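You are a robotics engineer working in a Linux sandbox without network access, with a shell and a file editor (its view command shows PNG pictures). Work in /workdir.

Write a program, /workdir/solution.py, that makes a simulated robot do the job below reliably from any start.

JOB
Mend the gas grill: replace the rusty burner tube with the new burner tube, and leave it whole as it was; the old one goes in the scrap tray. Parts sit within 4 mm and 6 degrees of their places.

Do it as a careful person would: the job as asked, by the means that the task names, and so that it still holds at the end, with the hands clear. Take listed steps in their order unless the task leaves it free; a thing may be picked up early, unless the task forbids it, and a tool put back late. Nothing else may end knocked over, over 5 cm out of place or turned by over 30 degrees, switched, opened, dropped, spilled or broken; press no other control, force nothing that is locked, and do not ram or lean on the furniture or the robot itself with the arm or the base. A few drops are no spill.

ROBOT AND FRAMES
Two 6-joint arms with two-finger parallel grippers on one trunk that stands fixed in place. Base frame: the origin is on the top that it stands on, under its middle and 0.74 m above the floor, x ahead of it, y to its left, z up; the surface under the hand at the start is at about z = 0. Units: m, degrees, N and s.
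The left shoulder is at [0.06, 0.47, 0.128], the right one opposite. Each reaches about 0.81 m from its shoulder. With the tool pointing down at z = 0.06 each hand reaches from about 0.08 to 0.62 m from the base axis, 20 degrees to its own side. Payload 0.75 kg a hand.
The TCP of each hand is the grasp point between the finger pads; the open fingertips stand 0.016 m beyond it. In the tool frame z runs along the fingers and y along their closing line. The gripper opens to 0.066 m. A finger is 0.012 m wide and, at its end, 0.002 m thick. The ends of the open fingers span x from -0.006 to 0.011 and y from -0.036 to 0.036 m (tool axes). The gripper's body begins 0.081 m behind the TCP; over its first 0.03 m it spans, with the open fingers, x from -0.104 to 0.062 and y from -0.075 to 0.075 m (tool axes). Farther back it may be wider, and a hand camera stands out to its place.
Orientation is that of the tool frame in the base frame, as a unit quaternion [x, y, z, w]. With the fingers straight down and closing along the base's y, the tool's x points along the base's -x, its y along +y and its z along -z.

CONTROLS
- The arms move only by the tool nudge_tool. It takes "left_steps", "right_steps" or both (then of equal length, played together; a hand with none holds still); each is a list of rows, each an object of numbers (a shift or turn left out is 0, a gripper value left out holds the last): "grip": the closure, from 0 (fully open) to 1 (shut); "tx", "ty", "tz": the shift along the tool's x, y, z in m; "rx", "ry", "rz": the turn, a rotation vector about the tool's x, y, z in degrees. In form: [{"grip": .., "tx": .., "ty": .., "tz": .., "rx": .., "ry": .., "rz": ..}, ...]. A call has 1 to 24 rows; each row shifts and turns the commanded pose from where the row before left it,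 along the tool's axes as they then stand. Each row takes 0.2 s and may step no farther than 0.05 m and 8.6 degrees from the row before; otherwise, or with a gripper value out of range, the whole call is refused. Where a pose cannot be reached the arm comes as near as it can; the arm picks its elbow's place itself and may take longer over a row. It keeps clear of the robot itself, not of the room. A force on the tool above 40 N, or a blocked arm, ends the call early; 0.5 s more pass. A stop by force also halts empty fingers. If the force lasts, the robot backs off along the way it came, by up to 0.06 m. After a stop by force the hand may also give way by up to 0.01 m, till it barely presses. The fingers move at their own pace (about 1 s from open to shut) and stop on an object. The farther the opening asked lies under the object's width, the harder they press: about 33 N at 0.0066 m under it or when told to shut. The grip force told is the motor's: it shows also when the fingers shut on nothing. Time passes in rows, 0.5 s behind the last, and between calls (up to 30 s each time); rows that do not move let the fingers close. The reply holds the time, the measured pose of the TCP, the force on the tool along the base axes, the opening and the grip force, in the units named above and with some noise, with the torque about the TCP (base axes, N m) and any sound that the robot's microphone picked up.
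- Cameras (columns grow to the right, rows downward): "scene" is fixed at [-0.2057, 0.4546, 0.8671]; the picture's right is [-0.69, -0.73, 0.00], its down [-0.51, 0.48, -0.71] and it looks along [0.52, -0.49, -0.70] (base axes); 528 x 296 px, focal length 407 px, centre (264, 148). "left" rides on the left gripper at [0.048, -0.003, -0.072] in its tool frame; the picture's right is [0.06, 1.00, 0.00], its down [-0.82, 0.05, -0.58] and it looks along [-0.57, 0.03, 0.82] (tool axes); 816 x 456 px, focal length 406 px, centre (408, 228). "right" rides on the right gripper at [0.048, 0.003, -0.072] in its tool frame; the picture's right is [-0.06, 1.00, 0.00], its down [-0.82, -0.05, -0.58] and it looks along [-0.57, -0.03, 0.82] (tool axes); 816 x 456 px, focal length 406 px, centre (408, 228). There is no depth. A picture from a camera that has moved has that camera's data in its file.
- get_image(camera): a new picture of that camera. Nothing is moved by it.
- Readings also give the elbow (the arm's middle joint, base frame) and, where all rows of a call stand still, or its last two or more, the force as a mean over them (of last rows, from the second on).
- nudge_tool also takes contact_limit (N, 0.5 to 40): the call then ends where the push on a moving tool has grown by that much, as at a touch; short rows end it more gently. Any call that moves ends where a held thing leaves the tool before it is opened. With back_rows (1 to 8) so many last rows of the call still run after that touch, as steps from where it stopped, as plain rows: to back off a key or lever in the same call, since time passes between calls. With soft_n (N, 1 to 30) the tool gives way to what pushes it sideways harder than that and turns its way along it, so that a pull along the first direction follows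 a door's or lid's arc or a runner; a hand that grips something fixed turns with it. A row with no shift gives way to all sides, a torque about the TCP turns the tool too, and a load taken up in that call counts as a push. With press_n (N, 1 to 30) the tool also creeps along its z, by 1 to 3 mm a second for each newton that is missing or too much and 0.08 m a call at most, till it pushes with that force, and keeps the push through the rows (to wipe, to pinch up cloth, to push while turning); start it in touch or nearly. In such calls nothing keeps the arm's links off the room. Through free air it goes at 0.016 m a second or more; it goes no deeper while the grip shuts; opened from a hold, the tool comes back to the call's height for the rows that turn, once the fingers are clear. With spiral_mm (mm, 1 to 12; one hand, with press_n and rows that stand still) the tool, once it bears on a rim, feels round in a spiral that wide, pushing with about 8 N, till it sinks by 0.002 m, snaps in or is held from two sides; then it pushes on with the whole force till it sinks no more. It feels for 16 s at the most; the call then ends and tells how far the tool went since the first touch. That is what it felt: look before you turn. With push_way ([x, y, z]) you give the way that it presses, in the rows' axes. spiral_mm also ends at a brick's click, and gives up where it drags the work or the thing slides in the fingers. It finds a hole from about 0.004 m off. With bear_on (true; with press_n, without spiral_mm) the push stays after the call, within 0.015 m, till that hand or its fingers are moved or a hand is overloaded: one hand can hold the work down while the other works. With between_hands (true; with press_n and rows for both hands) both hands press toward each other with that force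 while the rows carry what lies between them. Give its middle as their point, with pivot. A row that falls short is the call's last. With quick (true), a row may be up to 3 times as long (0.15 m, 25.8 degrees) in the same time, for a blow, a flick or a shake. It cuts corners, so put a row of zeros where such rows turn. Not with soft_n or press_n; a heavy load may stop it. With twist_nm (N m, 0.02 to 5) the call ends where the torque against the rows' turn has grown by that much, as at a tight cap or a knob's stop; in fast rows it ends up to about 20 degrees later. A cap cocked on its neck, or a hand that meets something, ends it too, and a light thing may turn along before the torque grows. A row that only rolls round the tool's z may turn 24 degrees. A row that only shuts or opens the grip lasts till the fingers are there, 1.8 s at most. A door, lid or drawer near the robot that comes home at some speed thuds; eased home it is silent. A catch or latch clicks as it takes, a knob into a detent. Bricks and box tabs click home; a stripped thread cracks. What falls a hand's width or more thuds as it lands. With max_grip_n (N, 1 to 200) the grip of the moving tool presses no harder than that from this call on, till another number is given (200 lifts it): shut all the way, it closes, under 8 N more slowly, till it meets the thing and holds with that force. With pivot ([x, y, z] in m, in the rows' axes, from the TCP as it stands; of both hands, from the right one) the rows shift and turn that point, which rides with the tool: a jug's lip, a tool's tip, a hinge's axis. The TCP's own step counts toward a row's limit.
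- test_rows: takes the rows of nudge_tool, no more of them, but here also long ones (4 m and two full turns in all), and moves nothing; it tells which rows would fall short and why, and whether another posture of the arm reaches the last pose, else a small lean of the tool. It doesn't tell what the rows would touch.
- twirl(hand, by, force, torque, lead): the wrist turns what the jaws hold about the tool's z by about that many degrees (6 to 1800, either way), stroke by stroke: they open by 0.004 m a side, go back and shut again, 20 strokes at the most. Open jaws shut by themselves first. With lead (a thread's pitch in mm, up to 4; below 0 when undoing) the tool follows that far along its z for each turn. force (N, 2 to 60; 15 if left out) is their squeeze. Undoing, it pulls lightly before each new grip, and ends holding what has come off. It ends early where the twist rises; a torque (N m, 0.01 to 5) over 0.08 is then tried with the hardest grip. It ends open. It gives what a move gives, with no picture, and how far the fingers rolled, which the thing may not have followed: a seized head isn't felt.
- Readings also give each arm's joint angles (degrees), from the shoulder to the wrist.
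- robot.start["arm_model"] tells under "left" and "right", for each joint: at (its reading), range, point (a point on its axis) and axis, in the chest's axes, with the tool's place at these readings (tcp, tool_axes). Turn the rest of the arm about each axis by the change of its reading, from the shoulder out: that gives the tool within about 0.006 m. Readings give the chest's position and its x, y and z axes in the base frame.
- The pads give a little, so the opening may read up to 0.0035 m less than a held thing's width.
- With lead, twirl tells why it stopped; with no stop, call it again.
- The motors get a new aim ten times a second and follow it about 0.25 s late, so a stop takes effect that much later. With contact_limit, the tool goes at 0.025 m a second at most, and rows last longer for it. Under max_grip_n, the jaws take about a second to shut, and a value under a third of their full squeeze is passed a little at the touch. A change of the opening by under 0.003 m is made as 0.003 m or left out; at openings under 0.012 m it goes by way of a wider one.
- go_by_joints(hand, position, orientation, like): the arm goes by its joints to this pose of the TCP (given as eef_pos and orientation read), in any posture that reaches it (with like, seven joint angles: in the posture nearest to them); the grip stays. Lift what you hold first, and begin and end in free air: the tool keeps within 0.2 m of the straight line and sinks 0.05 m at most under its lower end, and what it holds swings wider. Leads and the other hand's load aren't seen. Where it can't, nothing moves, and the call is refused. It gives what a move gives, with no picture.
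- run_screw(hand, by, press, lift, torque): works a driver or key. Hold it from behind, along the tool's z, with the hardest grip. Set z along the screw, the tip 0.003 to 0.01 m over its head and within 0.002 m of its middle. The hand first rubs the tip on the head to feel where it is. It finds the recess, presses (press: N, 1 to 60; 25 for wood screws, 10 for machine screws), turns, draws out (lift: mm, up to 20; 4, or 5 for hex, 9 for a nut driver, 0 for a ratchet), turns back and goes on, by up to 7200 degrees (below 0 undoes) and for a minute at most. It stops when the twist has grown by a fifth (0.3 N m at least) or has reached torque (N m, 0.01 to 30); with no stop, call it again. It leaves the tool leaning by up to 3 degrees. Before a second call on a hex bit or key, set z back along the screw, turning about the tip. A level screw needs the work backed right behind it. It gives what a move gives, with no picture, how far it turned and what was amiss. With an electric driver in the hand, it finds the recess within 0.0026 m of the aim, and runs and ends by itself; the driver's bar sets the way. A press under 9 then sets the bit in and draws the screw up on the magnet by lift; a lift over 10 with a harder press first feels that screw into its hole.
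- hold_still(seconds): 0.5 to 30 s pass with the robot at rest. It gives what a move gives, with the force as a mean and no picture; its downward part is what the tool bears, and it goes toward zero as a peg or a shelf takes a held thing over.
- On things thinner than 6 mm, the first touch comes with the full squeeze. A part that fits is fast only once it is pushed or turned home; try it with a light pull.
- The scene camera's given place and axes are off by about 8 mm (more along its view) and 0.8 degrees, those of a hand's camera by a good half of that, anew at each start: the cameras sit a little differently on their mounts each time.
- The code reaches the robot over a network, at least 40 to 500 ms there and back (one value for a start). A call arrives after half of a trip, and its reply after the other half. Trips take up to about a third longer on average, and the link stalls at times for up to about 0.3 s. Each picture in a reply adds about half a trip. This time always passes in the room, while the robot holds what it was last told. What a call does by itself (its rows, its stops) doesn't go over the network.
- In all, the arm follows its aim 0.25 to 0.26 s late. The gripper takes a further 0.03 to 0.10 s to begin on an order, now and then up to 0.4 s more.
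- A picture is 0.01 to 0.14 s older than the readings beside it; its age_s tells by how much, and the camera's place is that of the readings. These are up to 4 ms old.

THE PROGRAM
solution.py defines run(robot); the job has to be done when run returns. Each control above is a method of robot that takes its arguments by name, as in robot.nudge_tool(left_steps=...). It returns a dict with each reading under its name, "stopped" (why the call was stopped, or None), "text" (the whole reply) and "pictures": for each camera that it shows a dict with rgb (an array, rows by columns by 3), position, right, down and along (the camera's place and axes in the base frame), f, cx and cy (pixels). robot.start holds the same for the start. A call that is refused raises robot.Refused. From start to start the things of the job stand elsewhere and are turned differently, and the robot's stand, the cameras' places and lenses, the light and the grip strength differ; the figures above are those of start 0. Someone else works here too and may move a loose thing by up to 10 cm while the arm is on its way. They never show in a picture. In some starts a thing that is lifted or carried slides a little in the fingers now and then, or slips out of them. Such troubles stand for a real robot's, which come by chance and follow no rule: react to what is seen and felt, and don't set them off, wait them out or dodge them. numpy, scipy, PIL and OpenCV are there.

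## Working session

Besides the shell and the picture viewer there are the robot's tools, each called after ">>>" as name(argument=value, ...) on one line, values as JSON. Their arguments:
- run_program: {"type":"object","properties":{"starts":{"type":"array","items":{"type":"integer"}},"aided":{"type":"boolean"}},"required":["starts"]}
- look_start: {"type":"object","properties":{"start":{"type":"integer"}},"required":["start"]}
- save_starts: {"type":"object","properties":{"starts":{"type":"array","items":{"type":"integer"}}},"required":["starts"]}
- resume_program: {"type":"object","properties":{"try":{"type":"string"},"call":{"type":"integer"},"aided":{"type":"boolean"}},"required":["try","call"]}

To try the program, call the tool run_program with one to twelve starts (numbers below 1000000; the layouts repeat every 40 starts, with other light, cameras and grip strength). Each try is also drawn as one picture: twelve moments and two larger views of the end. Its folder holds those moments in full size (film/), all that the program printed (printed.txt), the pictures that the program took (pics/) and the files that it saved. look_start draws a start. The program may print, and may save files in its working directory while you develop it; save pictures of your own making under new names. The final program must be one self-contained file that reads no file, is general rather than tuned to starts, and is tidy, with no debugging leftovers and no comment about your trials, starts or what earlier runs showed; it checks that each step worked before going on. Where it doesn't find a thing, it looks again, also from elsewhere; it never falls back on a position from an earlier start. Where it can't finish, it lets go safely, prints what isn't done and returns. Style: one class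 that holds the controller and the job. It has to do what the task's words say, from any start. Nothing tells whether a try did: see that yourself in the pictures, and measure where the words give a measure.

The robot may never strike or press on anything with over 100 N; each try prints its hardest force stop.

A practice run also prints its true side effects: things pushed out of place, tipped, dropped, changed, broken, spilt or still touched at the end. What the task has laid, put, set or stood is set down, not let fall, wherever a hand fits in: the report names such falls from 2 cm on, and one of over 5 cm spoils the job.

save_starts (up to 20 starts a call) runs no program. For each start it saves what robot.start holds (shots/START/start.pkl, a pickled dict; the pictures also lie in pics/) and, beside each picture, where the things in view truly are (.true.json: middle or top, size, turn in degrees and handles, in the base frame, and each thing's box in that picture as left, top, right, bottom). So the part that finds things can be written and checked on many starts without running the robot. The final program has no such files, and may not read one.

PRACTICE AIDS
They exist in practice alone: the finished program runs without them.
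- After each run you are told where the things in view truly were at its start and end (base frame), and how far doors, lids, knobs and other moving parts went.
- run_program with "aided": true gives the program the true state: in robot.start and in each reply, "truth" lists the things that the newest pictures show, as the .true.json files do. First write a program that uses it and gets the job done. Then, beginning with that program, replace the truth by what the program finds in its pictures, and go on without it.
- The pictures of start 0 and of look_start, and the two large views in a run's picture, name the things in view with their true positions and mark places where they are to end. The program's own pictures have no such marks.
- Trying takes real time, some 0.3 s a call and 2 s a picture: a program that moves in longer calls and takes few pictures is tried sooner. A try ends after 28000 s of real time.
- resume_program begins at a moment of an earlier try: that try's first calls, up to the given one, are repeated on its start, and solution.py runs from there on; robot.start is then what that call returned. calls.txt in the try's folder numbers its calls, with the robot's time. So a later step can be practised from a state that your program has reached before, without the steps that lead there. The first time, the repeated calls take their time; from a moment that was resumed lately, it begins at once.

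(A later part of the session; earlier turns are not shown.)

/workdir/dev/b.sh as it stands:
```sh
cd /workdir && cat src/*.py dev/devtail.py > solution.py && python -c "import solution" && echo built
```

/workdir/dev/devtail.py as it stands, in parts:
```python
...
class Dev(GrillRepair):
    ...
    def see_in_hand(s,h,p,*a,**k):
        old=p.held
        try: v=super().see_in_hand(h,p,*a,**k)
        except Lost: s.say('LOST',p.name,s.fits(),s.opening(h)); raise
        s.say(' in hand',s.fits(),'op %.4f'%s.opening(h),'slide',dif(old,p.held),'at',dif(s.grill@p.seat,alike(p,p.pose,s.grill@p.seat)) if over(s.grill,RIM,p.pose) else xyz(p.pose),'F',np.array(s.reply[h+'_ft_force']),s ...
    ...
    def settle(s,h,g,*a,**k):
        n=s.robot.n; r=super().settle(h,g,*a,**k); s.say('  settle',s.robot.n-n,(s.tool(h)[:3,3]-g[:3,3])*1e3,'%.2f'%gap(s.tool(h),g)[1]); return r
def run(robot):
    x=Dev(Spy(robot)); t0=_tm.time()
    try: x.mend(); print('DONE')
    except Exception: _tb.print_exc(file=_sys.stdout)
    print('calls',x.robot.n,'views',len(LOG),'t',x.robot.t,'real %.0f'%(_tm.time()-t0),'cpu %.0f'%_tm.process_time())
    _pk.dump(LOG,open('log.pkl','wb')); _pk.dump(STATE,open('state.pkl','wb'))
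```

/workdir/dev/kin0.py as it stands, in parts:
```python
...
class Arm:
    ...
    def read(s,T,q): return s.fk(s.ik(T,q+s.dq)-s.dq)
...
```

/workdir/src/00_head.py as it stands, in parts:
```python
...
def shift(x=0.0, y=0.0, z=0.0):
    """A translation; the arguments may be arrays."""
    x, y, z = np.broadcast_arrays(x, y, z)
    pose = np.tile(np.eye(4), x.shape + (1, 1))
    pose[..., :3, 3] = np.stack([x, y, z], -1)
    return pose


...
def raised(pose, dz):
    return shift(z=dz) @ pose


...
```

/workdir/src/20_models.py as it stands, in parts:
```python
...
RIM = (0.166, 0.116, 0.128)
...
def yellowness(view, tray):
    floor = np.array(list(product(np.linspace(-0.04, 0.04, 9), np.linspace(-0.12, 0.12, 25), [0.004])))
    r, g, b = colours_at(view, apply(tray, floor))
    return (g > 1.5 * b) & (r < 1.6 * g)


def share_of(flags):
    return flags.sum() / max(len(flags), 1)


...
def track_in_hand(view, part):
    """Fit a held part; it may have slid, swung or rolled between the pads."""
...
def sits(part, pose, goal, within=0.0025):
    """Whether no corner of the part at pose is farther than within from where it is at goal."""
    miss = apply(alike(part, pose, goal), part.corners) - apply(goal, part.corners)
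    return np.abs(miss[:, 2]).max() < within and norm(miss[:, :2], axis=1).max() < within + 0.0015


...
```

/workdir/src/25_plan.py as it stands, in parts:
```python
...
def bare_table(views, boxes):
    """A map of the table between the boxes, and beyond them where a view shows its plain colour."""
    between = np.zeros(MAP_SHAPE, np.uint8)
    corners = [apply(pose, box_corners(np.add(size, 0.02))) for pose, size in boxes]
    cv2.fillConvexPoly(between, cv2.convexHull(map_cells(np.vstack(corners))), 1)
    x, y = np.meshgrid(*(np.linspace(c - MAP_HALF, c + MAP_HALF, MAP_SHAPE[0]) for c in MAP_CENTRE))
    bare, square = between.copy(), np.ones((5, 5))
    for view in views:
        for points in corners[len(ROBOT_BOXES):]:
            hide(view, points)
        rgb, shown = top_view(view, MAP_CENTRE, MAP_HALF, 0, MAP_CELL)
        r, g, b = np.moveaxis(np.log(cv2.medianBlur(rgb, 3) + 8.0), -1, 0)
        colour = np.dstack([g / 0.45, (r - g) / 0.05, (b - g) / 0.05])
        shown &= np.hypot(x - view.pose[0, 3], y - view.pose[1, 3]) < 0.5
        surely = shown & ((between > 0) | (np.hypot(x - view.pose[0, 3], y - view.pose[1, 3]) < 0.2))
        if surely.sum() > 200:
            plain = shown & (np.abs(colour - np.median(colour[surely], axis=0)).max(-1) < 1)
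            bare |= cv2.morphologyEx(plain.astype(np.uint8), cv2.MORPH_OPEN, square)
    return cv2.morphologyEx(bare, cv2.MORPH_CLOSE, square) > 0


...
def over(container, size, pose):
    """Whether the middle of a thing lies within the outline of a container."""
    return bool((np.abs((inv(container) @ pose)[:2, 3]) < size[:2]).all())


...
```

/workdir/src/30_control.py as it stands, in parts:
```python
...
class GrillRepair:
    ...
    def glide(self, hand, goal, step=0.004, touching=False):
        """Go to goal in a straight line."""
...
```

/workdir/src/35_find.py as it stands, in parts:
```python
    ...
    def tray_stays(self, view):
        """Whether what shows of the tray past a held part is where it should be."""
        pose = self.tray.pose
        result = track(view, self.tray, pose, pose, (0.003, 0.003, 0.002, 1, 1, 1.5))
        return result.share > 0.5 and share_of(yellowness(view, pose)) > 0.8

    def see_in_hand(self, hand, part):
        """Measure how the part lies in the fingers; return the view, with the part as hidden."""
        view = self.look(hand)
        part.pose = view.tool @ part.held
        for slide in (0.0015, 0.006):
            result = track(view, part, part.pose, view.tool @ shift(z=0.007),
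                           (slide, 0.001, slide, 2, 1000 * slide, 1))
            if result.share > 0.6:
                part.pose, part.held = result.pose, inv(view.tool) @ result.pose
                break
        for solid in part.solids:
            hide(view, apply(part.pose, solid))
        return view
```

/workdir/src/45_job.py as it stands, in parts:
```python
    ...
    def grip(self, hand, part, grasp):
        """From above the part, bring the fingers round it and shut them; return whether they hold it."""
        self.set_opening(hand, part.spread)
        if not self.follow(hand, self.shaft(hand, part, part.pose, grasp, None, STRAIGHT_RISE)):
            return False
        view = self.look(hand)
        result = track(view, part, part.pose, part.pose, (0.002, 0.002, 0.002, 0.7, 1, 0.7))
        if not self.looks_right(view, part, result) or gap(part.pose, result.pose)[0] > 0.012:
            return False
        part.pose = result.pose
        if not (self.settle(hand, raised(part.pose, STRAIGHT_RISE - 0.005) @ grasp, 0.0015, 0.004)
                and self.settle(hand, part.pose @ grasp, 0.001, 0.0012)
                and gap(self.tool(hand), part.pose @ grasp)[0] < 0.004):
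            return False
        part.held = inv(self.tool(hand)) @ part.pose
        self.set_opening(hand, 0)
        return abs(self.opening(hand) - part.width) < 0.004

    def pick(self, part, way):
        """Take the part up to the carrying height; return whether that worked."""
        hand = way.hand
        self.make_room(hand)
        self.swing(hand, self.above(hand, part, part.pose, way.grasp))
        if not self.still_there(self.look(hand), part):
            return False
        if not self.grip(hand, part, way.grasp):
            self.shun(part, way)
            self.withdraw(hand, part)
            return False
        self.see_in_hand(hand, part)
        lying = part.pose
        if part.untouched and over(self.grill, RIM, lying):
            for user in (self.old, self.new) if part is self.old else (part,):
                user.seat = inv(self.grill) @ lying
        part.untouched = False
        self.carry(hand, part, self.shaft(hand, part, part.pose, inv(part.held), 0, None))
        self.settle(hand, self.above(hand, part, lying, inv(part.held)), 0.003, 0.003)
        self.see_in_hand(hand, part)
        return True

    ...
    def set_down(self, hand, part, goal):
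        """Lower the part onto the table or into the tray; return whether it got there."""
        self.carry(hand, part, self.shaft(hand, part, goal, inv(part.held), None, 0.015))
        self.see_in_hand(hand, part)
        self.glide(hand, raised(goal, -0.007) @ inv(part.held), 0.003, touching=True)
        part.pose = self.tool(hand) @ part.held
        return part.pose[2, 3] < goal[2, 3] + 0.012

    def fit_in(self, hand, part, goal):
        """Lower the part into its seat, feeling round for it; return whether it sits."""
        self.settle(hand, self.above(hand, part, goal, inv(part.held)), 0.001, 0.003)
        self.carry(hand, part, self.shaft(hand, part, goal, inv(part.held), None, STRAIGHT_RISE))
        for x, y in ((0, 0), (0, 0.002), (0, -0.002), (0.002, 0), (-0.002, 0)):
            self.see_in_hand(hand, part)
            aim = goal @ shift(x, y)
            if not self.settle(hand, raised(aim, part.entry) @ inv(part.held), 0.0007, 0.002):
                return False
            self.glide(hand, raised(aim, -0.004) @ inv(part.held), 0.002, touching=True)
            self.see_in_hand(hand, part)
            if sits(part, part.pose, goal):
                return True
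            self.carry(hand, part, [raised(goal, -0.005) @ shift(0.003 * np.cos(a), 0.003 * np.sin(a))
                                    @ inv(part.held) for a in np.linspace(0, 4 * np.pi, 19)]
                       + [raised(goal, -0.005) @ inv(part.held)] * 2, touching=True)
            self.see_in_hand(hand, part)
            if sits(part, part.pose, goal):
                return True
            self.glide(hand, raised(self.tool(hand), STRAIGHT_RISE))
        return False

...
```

```bash
cd /workdir && python - <<'E'
p='src/25_plan.py'; s=open(p).read()
s=s.replace("    return cv2.morphologyEx(bare, cv2.MORPH_CLOSE, square) > 0\n","    return (cv2.erode(cv2.morphologyEx(bare, cv2.MORPH_CLOSE, square), np.ones((9, 9))) | between) > 0\n")
open(p,'w').write(s)
p='src/35_find.py'; s=open(p).read()
s=s.replace("        return result.share > 0.5 and share_of(yellowness(view, pose)) > 0.8\n","        return result.share > 0.5 and (~yellowness(view, result.pose)).sum() < 8\n")
a=s.index('        part.pose = view.tool @ part.held'); b=s.index('        for solid in part.solids')
s=s[:a]+'''        result = track_in_hand(view, part)
        part.seen = result.share > 0.6
        if part.seen:
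            part.held = inv(view.tool) @ result.pose
        part.pose = view.tool @ part.held
'''+s[b:]
open(p,'w').write(s)
p='src/45_job.py'; s=open(p).read()
s=s.replace("part.pose, part.pose, (0.002, 0.002, 0.002, 0.7, 1, 0.7))","part.pose, part.pose, (0.002, 0.002, 0.002, 0.7, 1, 0.7), trusted=True)")
s=s.replace("        if part.untouched and over(self.grill, RIM, lying):","        if part.untouched and sits(part, lying, self.grill @ part.seat, 0.004):")
s=s.replace("raised(goal, -0.007) @ inv(part.held), 0.003","raised(goal, -0.003) @ inv(part.held), 0.003")
s=s.replace('''            self.see_in_hand(hand, part)
            aim = goal @ shift(x, y)
            if not self.settle(hand, raised(aim, part.entry) @ inv(part.held), 0.0007, 0.002):
                return False
            self.glide(hand, raised(aim, -0.004)''','''            self.see_in_hand(hand, part)
            aim = goal @ shift(x, y)
            if not (part.seen and self.settle(hand, raised(aim, part.entry) @ inv(part.held), 0.0007, 0.002)):
                return False
            self.glide(hand, raised(aim, -0.003)''')
s=s.replace("if sits(part, part.pose, goal):","if part.seen and sits(part, part.pose, goal):")
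s=s.replace("raised(goal, -0.005)","raised(goal, -0.004)")
open(p,'w').write(s)
p='dev/devtail.py'; s=open(p).read()
s=s.replace("    print('calls'","    print('\\n'*3+'.'*1500);print('calls'")
open(p,'w').write(s)
E
bash dev/b.sh
```

```text
built
```

>>> run_program(starts=[13,0,1,2,7,9,10,18,21,29,32,34], aided=true)

```text
start 13: the program ran to its end; ended at 918 s after 484 calls; force stops 0; side effects: none; picture: runs/018_start13/film.png
truly, at the start (base frame, m): gas grill middle [0.447, 0.142, 0.064], turned -126.0 degrees; burner tube middle [0.515, 0.196, 0.058], turned -126.0 degrees; heat shield middle [0.512, 0.199, 0.088], turned -126.0 degrees; grill grate middle [0.512, 0.199, 0.116], turned -126.0 degrees; burner tube middle [0.282, -0.214, 0.013], turned -64.0 degrees; heat shield middle [0.412, 0.063, 0.088], turned -126.0 degrees; grill grate middle [0.412, 0.063, 0.116], turned -126.0 degrees; rusty burner tube middle [0.415, 0.061, 0.058], turned -126.0 degrees; scrap tray top [0.35, -0.385, 0.004], turned -90.0 degrees; scrap tray middle [0.35, -0.385, 0.014], turned -90.0 degrees; leaflet middle [0.662, -0.362, 0.133], turned -80.0 degrees
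truly, at the end (base frame, m): gas grill middle [0.447, 0.142, 0.064], turned -126.0 degrees; burner tube middle [0.515, 0.196, 0.058], turned -126.0 degrees; heat shield middle [0.512, 0.199, 0.088], turned -126.0 degrees; grill grate middle [0.512, 0.199, 0.116], turned -126.0 degrees; burner tube middle [0.415, 0.06, 0.058], turned -127.0 degrees; heat shield middle [0.411, 0.063, 0.088], turned -126.0 degrees; grill grate middle [0.41, 0.104, 0.124], turned -152.0 degrees; rusty burner tube middle [0.353, -0.378, 0.017], turned 90.0 degrees; scrap tray top [0.351, -0.385, 0.004], turned -90.0 degrees; scrap tray middle [0.351, -0.385, 0.014], turned -90.0 degrees; leaflet middle [0.662, -0.362, 0.133], turned -80.0 degrees
v100] recognise grate False 0.34/106   
[452 v101] recognise grate False 0.37/90   
[456 v102] recognise grate False 0.41/82   
[461 v103] recognise grate False 0.00/0   
[464 v104] recognise grate False 0.37/71   
[467 v105] recognise grate False 0.00/0   
[470 v106] recognise grate False 0.00/0   
[475 v107] recognise grate False 0.38/112   
[478 v108] recognise grate False 0.38/10   
[481 v109] recognise grate False 0.35/75   
[484 v110] recognise grate False 0.28/21   
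Traceback (most recent call last):
  File "solution.py", line 1415, in run
    try: x.mend(); print('DONE')
         ~~~~~~^^
  File "solution.py", line 1337, in mend
    self.bring(self.grate, SEAT)
    ~~~~~~~~~~^^^^^^^^^^^^^^^^^^
  File "solution.py", line 1309, in bring
    self.search(part)
    ~~~~~~~~~~~^^^^^^
  File "solution.py", line 1083, in search
    raise RuntimeError(f"the {thing.name} is nowhere to be seen")
RuntimeError: the grate is nowhere to be seen



............................................................................................................................................................................................................................................................................................................................................................................................................................................................................................................................................................................................................................................................................................................................................................................................................................................................................................................................................................................................................................................................................................................................................................................................................................................................................................................................................................................................................................................................................................................................................................
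calls 484 views 111 t 917.6 real 956 cpu 65

start 0: the program ran to its end; ended at 665 s after 315 calls; force stops 0; side effects: none; picture: runs/018_start0/film.png
truly, at the start (base frame, m): gas grill middle [0.329, 0.112, 0.064], turned -136.0 degrees; burner tube middle [0.405, 0.155, 0.058], turned -136.0 degrees; heat shield middle [0.402, 0.158, 0.088], turned -136.0 degrees; grill grate middle [0.402, 0.158, 0.116], turned -136.0 degrees; burner tube middle [0.338, -0.185, 0.013], turned 87.0 degrees; heat shield middle [0.282, 0.04, 0.088], turned -136.0 degrees; grill grate middle [0.282, 0.04, 0.116], turned -136.0 degrees; rusty burner tube middle [0.285, 0.038, 0.058], turned -136.0 degrees; scrap tray top [0.267, -0.344, 0.004], turned -98.0 degrees; leaflet middle [0.585, -0.489, 0.133], turned -82.0 degrees; scrap tray middle [0.267, -0.344, 0.014], turned -98.0 degrees
truly, at the end (base frame, m): gas grill middle [0.329, 0.112, 0.064], turned -136.0 degrees; burner tube middle [0.405, 0.155, 0.058], turned -136.0 degrees; heat shield middle [0.402, 0.158, 0.088], turned -136.0 degrees; grill grate middle [0.402, 0.158, 0.116], turned -136.0 degrees; burner tube middle [0.285, 0.036, 0.058], turned -136.0 degrees; heat shield middle [0.282, 0.043, 0.088], turned -136.0 degrees; grill grate middle [0.283, 0.007, 0.128], turned 178.0 degrees; rusty burner tube middle [0.274, -0.337, 0.017], turned 82.0 degrees; scrap tray top [0.267, -0.344, 0.004], turned -97.0 degrees; scrap tray middle [0.267, -0.344, 0.014], turned -97.0 degrees
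measured one']
[298 v66]   touch miss [-0.5 -0.  -0.2] F [ 0.5  3.2 -0.2]
[303 v67] recognise grate False 0.31/95   
[306 v68] recognise grate False 0.36/99   
[309 v69] recognise grate False 0.31/96   
[312 v70] recognise grate False 0.25/6   
[315 v71] recognise grate True 0.58/47 (0.170 -0.350 -0.001 yaw -98 tilt 1.0) [ 295.4  118.  -170.6   -2.7   -4.3   23.9] TRUE err [-112.9 -356.4 -120.1] yaw 84 tilt 3
[315 v71] lies_at grate seat False
[315 v71] PLAN grate seat -> seat right 48.8 (+180 p8 r0 y22) (0.271 0.040 0.107 yaw -136 tilt 0.7)
Traceback (most recent call last):
  File "solution.py", line 1415, in run
    try: x.mend(); print('DONE')
         ~~~~~~^^
  File "solution.py", line 1337, in mend
    self.bring(self.grate, SEAT)
    ~~~~~~~~~~^^^^^^^^^^^^^^^^^^
  File "solution.py", line 1314, in bring
    raise RuntimeError(f"the {part.name} cannot be brought to the {place}")
RuntimeError: the grate cannot be brought to the seat



....................................................................................................................................................................................................................................................................................................................................................................................................................................................................................................................................................................................................................................................................................................................................................................................................................................................................................................................................................................................................................................................................................................................................................................................................................................................................................................................................................................................................................................................................................................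........................................................
calls 315 views 72 t 664.1 real 687 cpu 40

start 1: the program ran to its end; ended at 723 s after 387 calls; force stops 0; side effects: none; picture: runs/018_start1/film.png
truly, at the start (base frame, m): gas grill middle [0.228, 0.184, 0.064], turned -82.0 degrees; burner tube middle [0.238, 0.27, 0.058], turned -82.0 degrees; heat shield middle [0.234, 0.269, 0.088], turned -82.0 degrees; grill grate middle [0.234, 0.269, 0.116], turned -82.0 degrees; burner tube middle [0.193, -0.117, 0.013], turned -96.0 degrees; heat shield middle [0.258, 0.103, 0.088], turned -82.0 degrees; grill grate middle [0.258, 0.103, 0.116], turned -82.0 degrees; rusty burner tube middle [0.262, 0.104, 0.058], turned -82.0 degrees; scrap tray top [0.3, -0.285, 0.004], turned -90.0 degrees; scrap tray middle [0.3, -0.285, 0.014], turned -90.0 degrees
truly, at the end (base frame, m): gas grill middle [0.228, 0.184, 0.064], turned -82.0 degrees; burner tube middle [0.238, 0.27, 0.058], turned -82.0 degrees; heat shield middle [0.234, 0.269, 0.088], turned -82.0 degrees; grill grate middle [0.234, 0.269, 0.116], turned -82.0 degrees; burner tube middle [0.262, 0.104, 0.058], turned -82.0 degrees; heat shield middle [0.259, 0.103, 0.088], turned -81.0 degrees; grill grate middle [0.257, 0.105, 0.116], turned -82.0 degrees; rusty burner tube middle [0.299, -0.283, 0.017], turned -89.0 degrees; scrap tray top [0.3, -0.285, 0.004], turned -90.0 degrees; scrap tray middle [0.3, -0.285, 0.014], turned -90.0 degrees; leaflet middle [0.615, -0.297, 0.133], turned -100.0 degrees
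ide [-0.7 -0.1  0.2 -0.  -0.1 -0.1] at [-4.1  1.9 31.4  1.2  1.9  0.2] F [-1.3  2.6 -5.1] TRUE err [-2.8  4.3  1.1] yaw 0 tilt 2
[366 v86]  grill_stays True 0.83/71 0.41/8 [ 0.2  0.1  0.2 -0.1 -0.   0.1]
[370 v86]   settle 4 [-0.1 -0.3 -0.4] 0.08
[372 v87]  in hand 0.84/71 op 0.0486 slide [-0.5 -0.   0.2 -0.1 -0.2 -0.1] at [-2.4 -0.5 30.5 -0.2 -0.3 -0.2] F [ 0.8 -1.1 -1.5] TRUE err [-3.7  5.6  1.2] yaw 1 tilt 1
[376 v87]   settle 4 [-0.2 -0.5 -0. ] 0.39
[377 v87]   touch miss [-0.3 -0.6  3.1] F [-0.8  1.5  7.5]
[378 v88]  in hand 0.79/66 op 0.0486 slide [-0.4 -0.  -0.1  0.1  0.2  0.1] at [-1.5 -0.6 -0.  -0.1  0.2 -0.1] F [-0.8  1.5  7.5] TRUE err [-3.5  5.   1.7] yaw 1 tilt 0
[378 v88] fit_in True
[380 v88]   touch miss [ 0.1 -0.   0.1] F [-0.2  0.4  0.1]
[384 v89] recognise grate True 0.85/108 (0.254 0.110 0.109 yaw -81 tilt 0.8) [ 0.2  0.8 -0.1 -0.   0.1  0. ] TRUE err [-2.7  4.9  1.7] yaw 1 tilt 0
[384 v89] lies_at grate seat True
DONE



....................................................................................................................................................................................................................................................................................................................................................................................................................................................................................................................................................................................................................................................................................................................................................................................................................................................................................................................................................................................................................................................................................................................................................................................................................................................................................................................................................................................................................................................................................................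........................................................
calls 387 views 90 t 722.8 real 776 cpu 46

start 2: the program ran to its end; ended at 483 s after 238 calls; force stops 4, the hardest at 57 N; side effects: gg burner old is still touched; picture: runs/018_start2/film.png
truly, at the start (base frame, m): gas grill middle [0.356, 0.182, 0.064], turned -85.0 degrees; burner tube middle [0.371, 0.267, 0.058], turned -85.0 degrees; heat shield middle [0.367, 0.267, 0.088], turned -85.0 degrees; grill grate middle [0.367, 0.267, 0.116], turned -85.0 degrees; burner tube middle [0.305, -0.112, 0.013], turned -76.0 degrees; heat shield middle [0.38, 0.1, 0.088], turned -85.0 degrees; grill grate middle [0.38, 0.1, 0.116], turned -85.0 degrees; rusty burner tube middle [0.384, 0.1, 0.058], turned -85.0 degrees; scrap tray top [0.35, -0.285, 0.004], turned -90.0 degrees; scrap tray middle [0.35, -0.285, 0.014], turned -90.0 degrees
truly, at the end (base frame, m): gas grill middle [0.356, 0.182, 0.064], turned -85.0 degrees; burner tube middle [0.371, 0.267, 0.058], turned -85.0 degrees; heat shield middle [0.367, 0.267, 0.088], turned -85.0 degrees; grill grate middle [0.367, 0.267, 0.116], turned -85.0 degrees; burner tube middle [0.305, -0.112, 0.013], turned -76.0 degrees; heat shield middle [0.072, 0.184, 0.013], turned 105.0 degrees; grill grate middle [0.447, 0.564, 0.009], turned 90.0 degrees; rusty burner tube middle [0.362, -0.494, 0.103], turned -108.0 degrees; scrap tray top [0.351, -0.279, 0.004], turned -92.0 degrees; scrap tray middle [0.351, -0.279, 0.014], turned -92.0 degrees; leaflet middle [0.647, -0.283, 0.133], turned -97.0 degrees
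ommanded pose is now the measured one']
[237 v53]   touch miss [-0.1 -4.8 31.2] F [ 1.1 -1.2  6.2]
   ! 238 nudge_tool None ['right hand out of reach, approached as far as the arm can: row 11 (row 11: joint 5 at its end (1 is at the shoulder); short by 0.007 m and 0.0 degrees)']
[238 v53] PLAN rusty tube table -> table right 4.1 (-90 p15 r15 y1) (0.150 -0.190 0.000 yaw 180 tilt 0.0)
Traceback (most recent call last):
  File "solution.py", line 1415, in run
    try: x.mend(); print('DONE')
         ~~~~~~^^
  File "solution.py", line 1333, in mend
    self.bring(self.old, TRAY if self.plan(self.old, TRAY).cost < 7 else TABLE)
    ~~~~~~~~~~^^^^^^^^^^^^^^^^^^^^^^^^^^^^^^^^^^^^^^^^^^^^^^^^^^^^^^^^^^^^^^^^^
  File "solution.py", line 1317, in bring
    self.put(part, way)
    ~~~~~~~~^^^^^^^^^^^
  File "solution.py", line 1291, in put
    raise RuntimeError(f"the {part.name} cannot be set down")
RuntimeError: the rusty tube cannot be set down



....................................................................................................................................................................................................................................................................................................................................................................................................................................................................................................................................................................................................................................................................................................................................................................................................................................................................................................................................................................................................................................................................................................................................................................................................................................................................................................................................................................................................................................................................................................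........................................................
calls 238 views 54 t 482.5 real 507 cpu 37

start 7: the program ran to its end; ended at 989 s after 434 calls; force stops 0; side effects: none; picture: runs/018_start7/film.png
truly, at the start (base frame, m): gas grill middle [0.388, 0.238, 0.064], turned -43.0 degrees; burner tube middle [0.341, 0.311, 0.058], turned -43.0 degrees; heat shield middle [0.338, 0.308, 0.088], turned -43.0 degrees; grill grate middle [0.338, 0.308, 0.116], turned -43.0 degrees; burner tube middle [0.302, -0.115, 0.013], turned 113.0 degrees; heat shield middle [0.462, 0.195, 0.088], turned -43.0 degrees; grill grate middle [0.462, 0.195, 0.116], turned -43.0 degrees; rusty burner tube middle [0.465, 0.198, 0.058], turned -43.0 degrees; scrap tray top [0.35, -0.285, 0.004], turned -90.0 degrees; scrap tray middle [0.35, -0.285, 0.014], turned -90.0 degrees; leaflet middle [0.638, -0.255, 0.133], turned -88.0 degrees
truly, at the end (base frame, m): gas grill middle [0.388, 0.238, 0.064], turned -43.0 degrees; heat shield middle [0.338, 0.308, 0.088], turned -43.0 degrees; grill grate middle [0.338, 0.308, 0.116], turned -43.0 degrees; burner tube middle [0.465, 0.197, 0.058], turned -43.0 degrees; heat shield middle [0.463, 0.193, 0.088], turned 137.0 degrees; grill grate middle [0.464, 0.194, 0.116], turned -43.0 degrees; rusty burner tube middle [0.346, -0.292, 0.017], turned 91.0 degrees; scrap tray top [0.349, -0.29, 0.004], turned -89.0 degrees; scrap tray middle [0.349, -0.29, 0.014], turned -89.0 degrees
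  3.1 -0.3] yaw 1 tilt 3
[417 v90]  in hand 0.86/66 op 0.0448 slide [ 1.1 -0.3  1.3 -0.3 -1.4 -0.1] at [ 3.   0.5 34.2 -0.2 -3.4  0.3] F [ 0.9 -1.4 -5.4] TRUE err [-5.1  2.7  1.1] yaw -0 tilt 3
[420 v90]   settle 3 [0.  0.  0.5] 0.13
[421 v90]   touch miss [ 0.6 -0.6  6.3] F [-1.4  0.8  7.2]
[422 v91]  in hand 0.85/64 op 0.0444 slide [ 1.  -0.1  1.7 -0.4 -3.  -0.1] at [ 3.4 -1.8  4.4 -0.2 -3.6 -0.2] F [-1.4  0.8  7.2] TRUE err [-3.5  1.8  0.4] yaw 0 tilt 3
[424 v91]   touch miss [-0.4 -1.1  2.6] F [ 4.3 -3.7 -1.5]
[425 v92]  in hand 0.90/67 op 0.0440 slide [-0.4 -0.   1.6  0.  -0.2  0. ] at [ 1.1 -0.9  0.2 -0.  -0.4 -0.1] F [ 4.3 -3.7 -1.5] TRUE err [-4.2  1.7  1.1] yaw 1 tilt 0
[425 v92] fit_in True
[427 v92]   touch miss [1.6 1.5 2.9] F [-1.8  1.1 -5.6]
[431 v93] recognise grate True 0.92/116 (0.460 0.196 0.108 yaw -43 tilt 0.2) [ 0.5  1.9  0.  -0.   0.2 -0.1] TRUE err [-3.5  1.7  1.1] yaw 0 tilt 0
[431 v93] lies_at grate seat True
DONE



....................................................................................................................................................................................................................................................................................................................................................................................................................................................................................................................................................................................................................................................................................................................................................................................................................................................................................................................................................................................................................................................................................................................................................................................................................................................................................................................................................................................................................................................................................................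........................................................
calls 434 views 94 t 988.8 real 936 cpu 59

start 9: the program ran to its end; ended at 176 s after 82 calls; force stops 0; side effects: none; picture: runs/018_start9/film.png
truly, at the start (base frame, m): gas grill middle [0.262, 0.074, 0.064], turned -86.0 degrees; burner tube middle [0.278, 0.16, 0.058], turned -86.0 degrees; heat shield middle [0.274, 0.159, 0.088], turned -86.0 degrees; grill grate middle [0.274, 0.159, 0.116], turned -86.0 degrees; burner tube middle [0.298, -0.182, 0.013], turned -94.0 degrees; heat shield middle [0.286, -0.008, 0.088], turned -86.0 degrees; grill grate middle [0.286, -0.008, 0.116], turned -86.0 degrees; rusty burner tube middle [0.29, -0.008, 0.058], turned -86.0 degrees; scrap tray top [0.35, -0.285, 0.004], turned -90.0 degrees; scrap tray middle [0.35, -0.285, 0.014], turned -90.0 degrees; leaflet middle [0.618, -0.274, 0.133], turned -86.0 degrees
truly, at the end (base frame, m): gas grill middle [0.262, 0.074, 0.064], turned -86.0 degrees; burner tube middle [0.278, 0.16, 0.058], turned -86.0 degrees; heat shield middle [0.274, 0.159, 0.088], turned -86.0 degrees; grill grate middle [0.274, 0.159, 0.116], turned -86.0 degrees; burner tube middle [0.298, -0.182, 0.013], turned -94.0 degrees; heat shield middle [0.286, -0.008, 0.088], turned -86.0 degrees; grill grate middle [0.286, -0.008, 0.116], turned -86.0 degrees; rusty burner tube middle [0.29, -0.008, 0.058], turned -86.0 degrees; scrap tray top [0.35, -0.285, 0.004], turned -90.0 degrees; scrap tray middle [0.35, -0.285, 0.014], turned -90.0 degrees; leaflet middle [0.618, -0.274, 0.133], turned -86.0 degrees
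gnise new tube False 0.34/71   
[66 v19] recognise new tube False 0.28/64   
[69 v20] recognise new tube False 0.29/67   
[73 v21] recognise new tube False 0.33/95   
[76 v22] recognise new tube False 0.22/62   
[79 v23] recognise new tube False 0.25/72   
[82 v24] recognise new tube False 0.23/40   
Traceback (most recent call last):
  File "solution.py", line 1415, in run
    try: x.mend(); print('DONE')
         ~~~~~~^^
  File "solution.py", line 1330, in mend
    self.survey(self.calibrate())
    ~~~~~~~~~~~^^^^^^^^^^^^^^^^^^
  File "solution.py", line 1388, in survey
    super().survey(v); STATE.update(bare=s.bare,grill=s.grill,tray=s.tray.pose,new=s.new.pose,arm=s.arm)
    ~~~~~~~~~~~~~~^^^
  File "solution.py", line 1039, in survey
    self.search(thing)
    ~~~~~~~~~~~^^^^^^^
  File "solution.py", line 1083, in search
    raise RuntimeError(f"the {thing.name} is nowhere to be seen")
RuntimeError: the new tube is nowhere to be seen



...................................................................................................................................................................................................................................................................................................................................................................................................................................................................................................................................................................................................................................................................................................................................................................................................................................................................................................................................................................................................................................................................................................................................................................................................................................................................................................................................................................................................................................................................................................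.........................................................
calls 82 views 25 t 175.8 real 186 cpu 29

start 10: the program ran to its end; ended at 846 s after 416 calls; force stops 0; side effects: none; picture: runs/018_start10/film.png
truly, at the start (base frame, m): gas grill middle [0.386, 0.194, 0.064], turned -130.0 degrees; burner tube middle [0.457, 0.244, 0.058], turned -130.0 degrees; heat shield middle [0.454, 0.247, 0.088], turned -130.0 degrees; grill grate middle [0.454, 0.247, 0.116], turned -130.0 degrees; burner tube middle [0.275, -0.138, 0.013], turned 69.0 degrees; heat shield middle [0.347, 0.117, 0.088], turned -130.0 degrees; grill grate middle [0.347, 0.117, 0.116], turned -130.0 degrees; rusty burner tube middle [0.35, 0.115, 0.058], turned -130.0 degrees; scrap tray top [0.25, -0.285, 0.004], turned -90.0 degrees; scrap tray middle [0.25, -0.285, 0.014], turned -90.0 degrees; leaflet middle [0.563, -0.327, 0.133], turned -96.0 degrees
truly, at the end (base frame, m): gas grill middle [0.386, 0.194, 0.064], turned -130.0 degrees; burner tube middle [0.457, 0.244, 0.058], turned -130.0 degrees; heat shield middle [0.454, 0.247, 0.088], turned -130.0 degrees; grill grate middle [0.454, 0.247, 0.116], turned -130.0 degrees; burner tube middle [0.35, 0.113, 0.058], turned -129.0 degrees; heat shield middle [0.346, 0.116, 0.088], turned -130.0 degrees; grill grate middle [0.344, 0.117, 0.116], turned -130.0 degrees; rusty burner tube middle [0.25, -0.281, 0.017], turned -90.0 degrees; scrap tray top [0.25, -0.285, 0.004], turned -90.0 degrees; scrap tray middle [0.25, -0.285, 0.014], turned -90.0 degrees; leaflet middle [0.563, -0.327, 0.133], turned -96.0 degrees
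 -0.7 -0.3] 0.30
[399 v92]  in hand 0.82/67 op 0.0485 slide [-0.4 -0.1  0.   0.1 -0.1  0. ] at [ 2.3 -0.7 31.   0.4 -0.2 -0.3] F [-0.5  0.1 -3.2] TRUE err [ 4.6  4.6 -0.3] yaw 1 tilt 0
[402 v92]   settle 3 [ 0.6 -0.2  1.2] 0.16
[403 v92]   touch miss [ 0.6 -1.2  5.4] F [-0.7  1.7  6.3]
[404 v93]  in hand 0.85/63 0.67/26 op 0.0464 slide [ 0.7 -0.1  4.1 -0.7 -4.4  0.1] at [ 3.6  0.4  7.1  0.  -4.7  0.1] F [-0.7  1.7  6.3] TRUE err [ 4.   4.1 -0.2] yaw 0 tilt 5
[406 v93]   touch miss [1.8 1.5 0.6] F [ 0.2  0.4 -1.1]
[407 v94]  in hand 0.78/55 op 0.0454 slide [ 0.5 -0.1  3.8 -0.4 -0.5 -0.4] at [ 0.4 -0.4  1.   0.1 -0.3 -0.2] F [ 0.2  0.4 -1.1] TRUE err [ 3.9  3.6 -0.3] yaw 1 tilt 0
[407 v94] fit_in True
[409 v94]   touch miss [-0.1 -0.  -0.1] F [-1.3  2.5 -2.9]
[413 v95] recognise grate True 0.87/103 (0.348 0.120 0.107 yaw -129 tilt 0.8) [-0.   0.2 -0.4 -0.2  0.2  0.1] TRUE err [4.  3.5 0.2] yaw 1 tilt 0
[413 v95] lies_at grate seat True
DONE



....................................................................................................................................................................................................................................................................................................................................................................................................................................................................................................................................................................................................................................................................................................................................................................................................................................................................................................................................................................................................................................................................................................................................................................................................................................................................................................................................................................................................................................................................................................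........................................................
calls 416 views 96 t 845.6 real 897 cpu 54

start 18: the program ran to its end; ended at 551 s after 306 calls; force stops 0; side effects: none; picture: runs/018_start18/film.png
truly, at the start (base frame, m): gas grill middle [0.278, 0.173, 0.064], turned -72.0 degrees; burner tube middle [0.273, 0.26, 0.058], turned -72.0 degrees; heat shield middle [0.269, 0.259, 0.088], turned -72.0 degrees; grill grate middle [0.269, 0.259, 0.116], turned -72.0 degrees; burner tube middle [0.162, -0.194, 0.013], turned 171.0 degrees; heat shield middle [0.321, 0.099, 0.088], turned -72.0 degrees; grill grate middle [0.321, 0.099, 0.116], turned -72.0 degrees; rusty burner tube middle [0.325, 0.1, 0.058], turned -72.0 degrees; scrap tray top [0.35, -0.385, 0.004], turned -90.0 degrees; scrap tray middle [0.35, -0.385, 0.014], turned -90.0 degrees
truly, at the end (base frame, m): gas grill middle [0.278, 0.173, 0.064], turned -72.0 degrees; burner tube middle [0.273, 0.26, 0.058], turned -72.0 degrees; heat shield middle [0.269, 0.259, 0.088], turned -72.0 degrees; grill grate middle [0.269, 0.259, 0.116], turned -72.0 degrees; burner tube middle [0.162, -0.194, 0.013], turned 171.0 degrees; heat shield middle [0.259, -0.164, 0.013], turned 166.0 degrees; grill grate middle [0.431, 0.575, 0.009], turned 90.0 degrees; rusty burner tube middle [0.325, 0.1, 0.058], turned -72.0 degrees; scrap tray top [0.35, -0.385, 0.004], turned -90.0 degrees
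3.3 -6.1  2.3]
[289 v49] lies_at rusty tube tray False
[289 v49] PLAN rusty tube tray -> tray right 21.4 (+90 p15 r7 y-0) (0.345 -0.384 0.009 yaw -90 tilt 0.7)
[291 v50] recognise rusty tube True 0.87/113 (0.323 0.100 0.048 yaw -73 tilt 1.0) [-0.5 -1.5  2.  -0.5  0.1  0. ] TRUE err [-2.2 -0.2  2.8] yaw -1 tilt 0
[296 v51]   settle 2 [ 0.5 -0.2  2.1] 0.29
[302 v51]   settle 6 [-0.5  0.8  4.9] 0.58
[303 v51]   touch miss [-0.2 -0.5 -0.8] F [-0.4  1.4 10.7]
Traceback (most recent call last):
  File "solution.py", line 1415, in run
    try: x.mend(); print('DONE')
         ~~~~~~^^
  File "solution.py", line 1333, in mend
    self.bring(self.old, TRAY if self.plan(self.old, TRAY).cost < 7 else TABLE)
    ~~~~~~~~~~^^^^^^^^^^^^^^^^^^^^^^^^^^^^^^^^^^^^^^^^^^^^^^^^^^^^^^^^^^^^^^^^^
  File "solution.py", line 1325, in bring
    raise RuntimeError(f"the {part.name} does not get to the {place}")
RuntimeError: the rusty tube does not get to the tray



....................................................................................................................................................................................................................................................................................................................................................................................................................................................................................................................................................................................................................................................................................................................................................................................................................................................................................................................................................................................................................................................................................................................................................................................................................................................................................................................................................................................................................................................................................................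........................................................
calls 306 views 52 t 551.0 real 568 cpu 48

start 21: the program ran to its end; ended at 690 s after 351 calls; force stops 0; side effects: none; picture: runs/018_start21/film.png
truly, at the start (base frame, m): gas grill middle [0.331, 0.122, 0.064], turned -37.0 degrees; burner tube middle [0.277, 0.191, 0.058], turned -37.0 degrees; heat shield middle [0.274, 0.187, 0.088], turned -37.0 degrees; grill grate middle [0.274, 0.187, 0.116], turned -37.0 degrees; burner tube middle [0.28, -0.19, 0.013], turned -117.0 degrees; heat shield middle [0.408, 0.086, 0.088], turned -37.0 degrees; grill grate middle [0.408, 0.086, 0.116], turned -37.0 degrees; rusty burner tube middle [0.411, 0.089, 0.058], turned -37.0 degrees; scrap tray top [0.35, -0.385, 0.004], turned -90.0 degrees; scrap tray middle [0.35, -0.385, 0.014], turned -90.0 degrees; leaflet middle [0.654, -0.375, 0.133], turned -103.0 degrees
truly, at the end (base frame, m): gas grill middle [0.331, 0.122, 0.064], turned -37.0 degrees; heat shield middle [0.274, 0.187, 0.088], turned -37.0 degrees; grill grate middle [0.274, 0.187, 0.116], turned -37.0 degrees; burner tube middle [0.411, 0.088, 0.058], turned -37.0 degrees; heat shield middle [0.407, 0.084, 0.088], turned -37.0 degrees; grill grate middle [0.409, 0.085, 0.116], turned -37.0 degrees; rusty burner tube middle [0.346, -0.385, 0.017], turned 90.0 degrees; scrap tray top [0.35, -0.385, 0.004], turned -90.0 degrees; scrap tray middle [0.35, -0.385, 0.014], turned -90.0 degrees; leaflet middle [0.654, -0.375, 0.133], turned -103.0 degrees
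2 op 0.0481 slide [-0.4 -0.1  0.  -0.   0.   0. ] at [-2.1  2.4 27.5  2.1  1.3  0.2] F [-1.3  2.3 -3.1] TRUE err [-2.4  4.9  0.6] yaw 1 tilt 2
[332 v75]  grill_stays True 0.82/72 0.66/13 [-0.  -0.4 -0.8 -0.2  0.1  0.1]
[336 v75]   settle 4 [-0.8  0.2 -0.8] 0.11
[338 v76]  in hand 0.78/68 op 0.0481 slide [ 0.1 -0.   0.   0.  -0.   0.1] at [ 0.2 -0.5 31.4 -0.2 -0.1  0.1] F [ 0.1 -0.5 -2.1] TRUE err [-2.3  4.7  0.5] yaw 1 tilt 0
[340 v76]   settle 2 [ 0.5 -0.   1.3] 0.18
[341 v76]   touch miss [0.9 0.8 2.6] F [0.2 0.8 5.9]
[342 v77]  in hand 0.83/71 op 0.0481 slide [-0.6  0.1  0.1 -0.2 -0.1 -0.1] at [-0.   0.4 -0.  -0.1 -0.2  0. ] F [0.2 0.8 5.9] TRUE err [-2.8  5.4  1.1] yaw 1 tilt 0
[342 v77] fit_in True
[344 v77]   touch miss [ 0.  -0.   0.1] F [ 0.7 -1.1  0.4]
[348 v78] recognise grate True 0.89/114 (0.407 0.090 0.108 yaw -36 tilt 0.3) [1.3 0.1 0.2 0.2 0.1 0.1] TRUE err [-1.6  4.8  1.3] yaw 1 tilt 0
[348 v78] lies_at grate seat True
DONE



....................................................................................................................................................................................................................................................................................................................................................................................................................................................................................................................................................................................................................................................................................................................................................................................................................................................................................................................................................................................................................................................................................................................................................................................................................................................................................................................................................................................................................................................................................................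........................................................
calls 351 views 79 t 689.8 real 698 cpu 53

start 29: the program ran to its end; ended at 378 s after 175 calls; force stops 0; side effects: none; picture: runs/018_start29/film.png
truly, at the start (base frame, m): gas grill middle [0.354, -0.04, 0.064], turned -110.0 degrees; burner tube middle [0.404, 0.031, 0.058], turned -110.0 degrees; heat shield middle [0.4, 0.033, 0.088], turned -110.0 degrees; grill grate middle [0.4, 0.033, 0.116], turned -110.0 degrees; burner tube middle [0.371, -0.363, 0.013], turned -101.0 degrees; heat shield middle [0.343, -0.125, 0.088], turned -110.0 degrees; grill grate middle [0.343, -0.125, 0.116], turned -110.0 degrees; rusty burner tube middle [0.346, -0.126, 0.058], turned -110.0 degrees; scrap tray top [0.35, -0.485, 0.004], turned -90.0 degrees; scrap tray middle [0.35, -0.485, 0.014], turned -90.0 degrees; leaflet middle [0.64, -0.54, 0.133], turned -88.0 degrees
truly, at the end (base frame, m): gas grill middle [0.354, -0.04, 0.064], turned -110.0 degrees; burner tube middle [0.404, 0.031, 0.058], turned -110.0 degrees; heat shield middle [0.4, 0.033, 0.088], turned -110.0 degrees; grill grate middle [0.4, 0.033, 0.116], turned -110.0 degrees; burner tube middle [0.371, -0.363, 0.013], turned -101.0 degrees; heat shield middle [0.403, -0.626, 0.013], turned -105.0 degrees; grill grate middle [0.071, -0.185, 0.009], turned 0.0 degrees; rusty burner tube middle [0.346, -0.126, 0.058], turned -110.0 degrees; scrap tray top [0.35, -0.485, 0.004], turned -90.0 degrees; scrap tray middle [0.35, -0.485, 0.014], turned -90.0 degrees; leaflet middle [0.64, -0.54, 0.133], turned -88.0 degrees
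v37] recognise rusty tube False 0.49/101   
[156 v38] recognise rusty tube False 0.39/107   
[159 v39] recognise rusty tube False 0.83/237   
[162 v40] recognise rusty tube False 0.83/237   
[166 v41] recognise rusty tube False 0.41/86   
[169 v42] recognise rusty tube False 0.36/7   
[172 v43] recognise rusty tube False 0.00/0   
[175 v44] recognise rusty tube False 0.00/0   
Traceback (most recent call last):
  File "solution.py", line 1415, in run
    try: x.mend(); print('DONE')
         ~~~~~~^^
  File "solution.py", line 1333, in mend
    self.bring(self.old, TRAY if self.plan(self.old, TRAY).cost < 7 else TABLE)
    ~~~~~~~~~~^^^^^^^^^^^^^^^^^^^^^^^^^^^^^^^^^^^^^^^^^^^^^^^^^^^^^^^^^^^^^^^^^
  File "solution.py", line 1309, in bring
    self.search(part)
    ~~~~~~~~~~~^^^^^^
  File "solution.py", line 1083, in search
    raise RuntimeError(f"the {thing.name} is nowhere to be seen")
RuntimeError: the rusty tube is nowhere to be seen



....................................................................................................................................................................................................................................................................................................................................................................................................................................................................................................................................................................................................................................................................................................................................................................................................................................................................................................................................................................................................................................................................................................................................................................................................................................................................................................................................................................................................................................................................................................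........................................................
calls 175 views 45 t 377.8 real 377 cpu 37

start 32: the program ran to its end; ended at 773 s after 406 calls; force stops 2, the hardest at 44 N; side effects: gg grate r is still touched; picture: runs/018_start32/film.png
truly, at the start (base frame, m): gas grill middle [0.348, 0.244, 0.064], turned -115.0 degrees; burner tube middle [0.404, 0.311, 0.058], turned -115.0 degrees; heat shield middle [0.4, 0.312, 0.088], turned -115.0 degrees; grill grate middle [0.4, 0.312, 0.116], turned -115.0 degrees; burner tube middle [0.195, -0.123, 0.013], turned -87.0 degrees; heat shield middle [0.33, 0.16, 0.088], turned -115.0 degrees; grill grate middle [0.329, 0.16, 0.116], turned -115.0 degrees; rusty burner tube middle [0.333, 0.158, 0.058], turned -115.0 degrees; scrap tray top [0.3, -0.235, 0.004], turned -90.0 degrees; scrap tray middle [0.3, -0.235, 0.014], turned -90.0 degrees; leaflet middle [0.573, -0.229, 0.133], turned -91.0 degrees
truly, at the end (base frame, m): gas grill middle [0.348, 0.244, 0.064], turned -115.0 degrees; burner tube middle [0.403, 0.311, 0.058], turned -115.0 degrees; heat shield middle [0.4, 0.312, 0.088], turned -115.0 degrees; grill grate middle [0.398, 0.313, 0.116], turned -115.0 degrees; heat shield middle [0.331, 0.16, 0.088], turned -115.0 degrees; grill grate middle [0.31, 0.57, 0.159], turned 3.0 degrees; rusty burner tube middle [0.296, -0.232, 0.017], turned -90.0 degrees; scrap tray top [0.3, -0.235, 0.004], turned -90.0 degrees; scrap tray middle [0.3, -0.235, 0.014], turned -90.0 degrees; leaflet middle [0.573, -0.229, 0.133], turned -91.0 degrees
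dge_tool stopped in row 6 (left hand): the force on the tool passed its limit at 44 N (the readings are from after the stop); the commanded pose is now the measured one ['stopped in row 6 (left hand): the force on the tool passed its limit at 44 N (the readings are from after the stop); the commanded pose is now the measured one']
[405 v94]   touch miss [ 0.3 -1.1 17. ] F [1.1 0.5 5.5]
[406 v94] PLAN grate table -> table left 14.5 (-0 p8 r0 y0) (0.555 0.485 0.000 yaw 45 tilt 0.0)
Traceback (most recent call last):
  File "solution.py", line 1415, in run
    try: x.mend(); print('DONE')
         ~~~~~~^^
  File "solution.py", line 1337, in mend
    self.bring(self.grate, SEAT)
    ~~~~~~~~~~^^^^^^^^^^^^^^^^^^
  File "solution.py", line 1317, in bring
    self.put(part, way)
    ~~~~~~~~^^^^^^^^^^^
  File "solution.py", line 1291, in put
    raise RuntimeError(f"the {part.name} cannot be set down")
RuntimeError: the grate cannot be set down



....................................................................................................................................................................................................................................................................................................................................................................................................................................................................................................................................................................................................................................................................................................................................................................................................................................................................................................................................................................................................................................................................................................................................................................................................................................................................................................................................................................................................................................................................................................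........................................................
calls 406 views 95 t 773.0 real 849 cpu 58

start 34: the program ran to its end; ended at 1490 s after 603 calls; force stops 0; side effects: none; picture: runs/018_start34/film.png
truly, at the start (base frame, m): gas grill middle [0.359, 0.226, 0.064], turned -120.0 degrees; burner tube middle [0.421, 0.288, 0.058], turned -120.0 degrees; heat shield middle [0.417, 0.29, 0.088], turned -120.0 degrees; grill grate middle [0.417, 0.29, 0.116], turned -120.0 degrees; burner tube middle [0.195, -0.079, 0.013], turned 99.0 degrees; heat shield middle [0.333, 0.145, 0.088], turned -120.0 degrees; grill grate middle [0.333, 0.145, 0.116], turned -120.0 degrees; rusty burner tube middle [0.336, 0.143, 0.058], turned -120.0 degrees; scrap tray top [0.27, -0.255, 0.004], turned 73.0 degrees; scrap tray middle [0.27, -0.255, 0.014], turned 73.0 degrees; leaflet middle [0.618, -0.317, 0.133], turned -87.0 degrees
truly, at the end (base frame, m): gas grill middle [0.359, 0.226, 0.064], turned -120.0 degrees; burner tube middle [0.421, 0.288, 0.058], turned -120.0 degrees; heat shield middle [0.417, 0.29, 0.088], turned -120.0 degrees; grill grate middle [0.417, 0.29, 0.116], turned -120.0 degrees; burner tube middle [0.336, 0.143, 0.058], turned -120.0 degrees; heat shield middle [0.072, 0.201, 0.013], turned 149.0 degrees; grill grate middle [0.432, 0.563, 0.009], turned 90.0 degrees; rusty burner tube middle [0.12, -0.009, 0.013], turned 135.0 degrees; scrap tray top [0.27, -0.255, 0.004], turned 73.0 degrees; scrap tray middle [0.27, -0.255, 0.014], turned 73.0 degrees
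e 0.89/45   
[583 v147] recognise rusty tube False 0.64/111   
[586 v148] recognise rusty tube False 0.31/65   
[589 v149] recognise rusty tube False 0.00/0   
[594 v150] recognise rusty tube False 0.00/0   
[597 v151] recognise rusty tube True 0.75/125 (0.121 -0.009 0.001 yaw 135 tilt 0.7) [0.3 0.1 0.8 0.  0.2 0. ] TRUE err [1.  0.1 0.6] yaw 0 tilt 0
[597 v151] lies_at rusty tube tray False
[597 v151] PLAN rusty tube tray -> tray right 3.8 (+90 p15 r-15 y-1) (0.272 -0.257 0.005 yaw -107 tilt 0.7)
[603 v152] recognise rusty tube False 0.84/118   
Traceback (most recent call last):
  File "solution.py", line 1415, in run
    try: x.mend(); print('DONE')
         ~~~~~~^^
  File "solution.py", line 1335, in mend
    self.bring(self.old, TRAY)
    ~~~~~~~~~~^^^^^^^^^^^^^^^^
  File "solution.py", line 1325, in bring
    raise RuntimeError(f"the {part.name} does not get to the {place}")
RuntimeError: the rusty tube does not get to the tray



........................................................................................................................................................................................................................................................................................................................................................................................................................................................................................................................................................................................................................................................................................................................................................................................................................................................................................................................................................................................................................................................................................................................................................................................................................................................................................................................................................................................................................................................................................................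....................................................
calls 603 views 153 t 1488.6 real 1293 cpu 132
```

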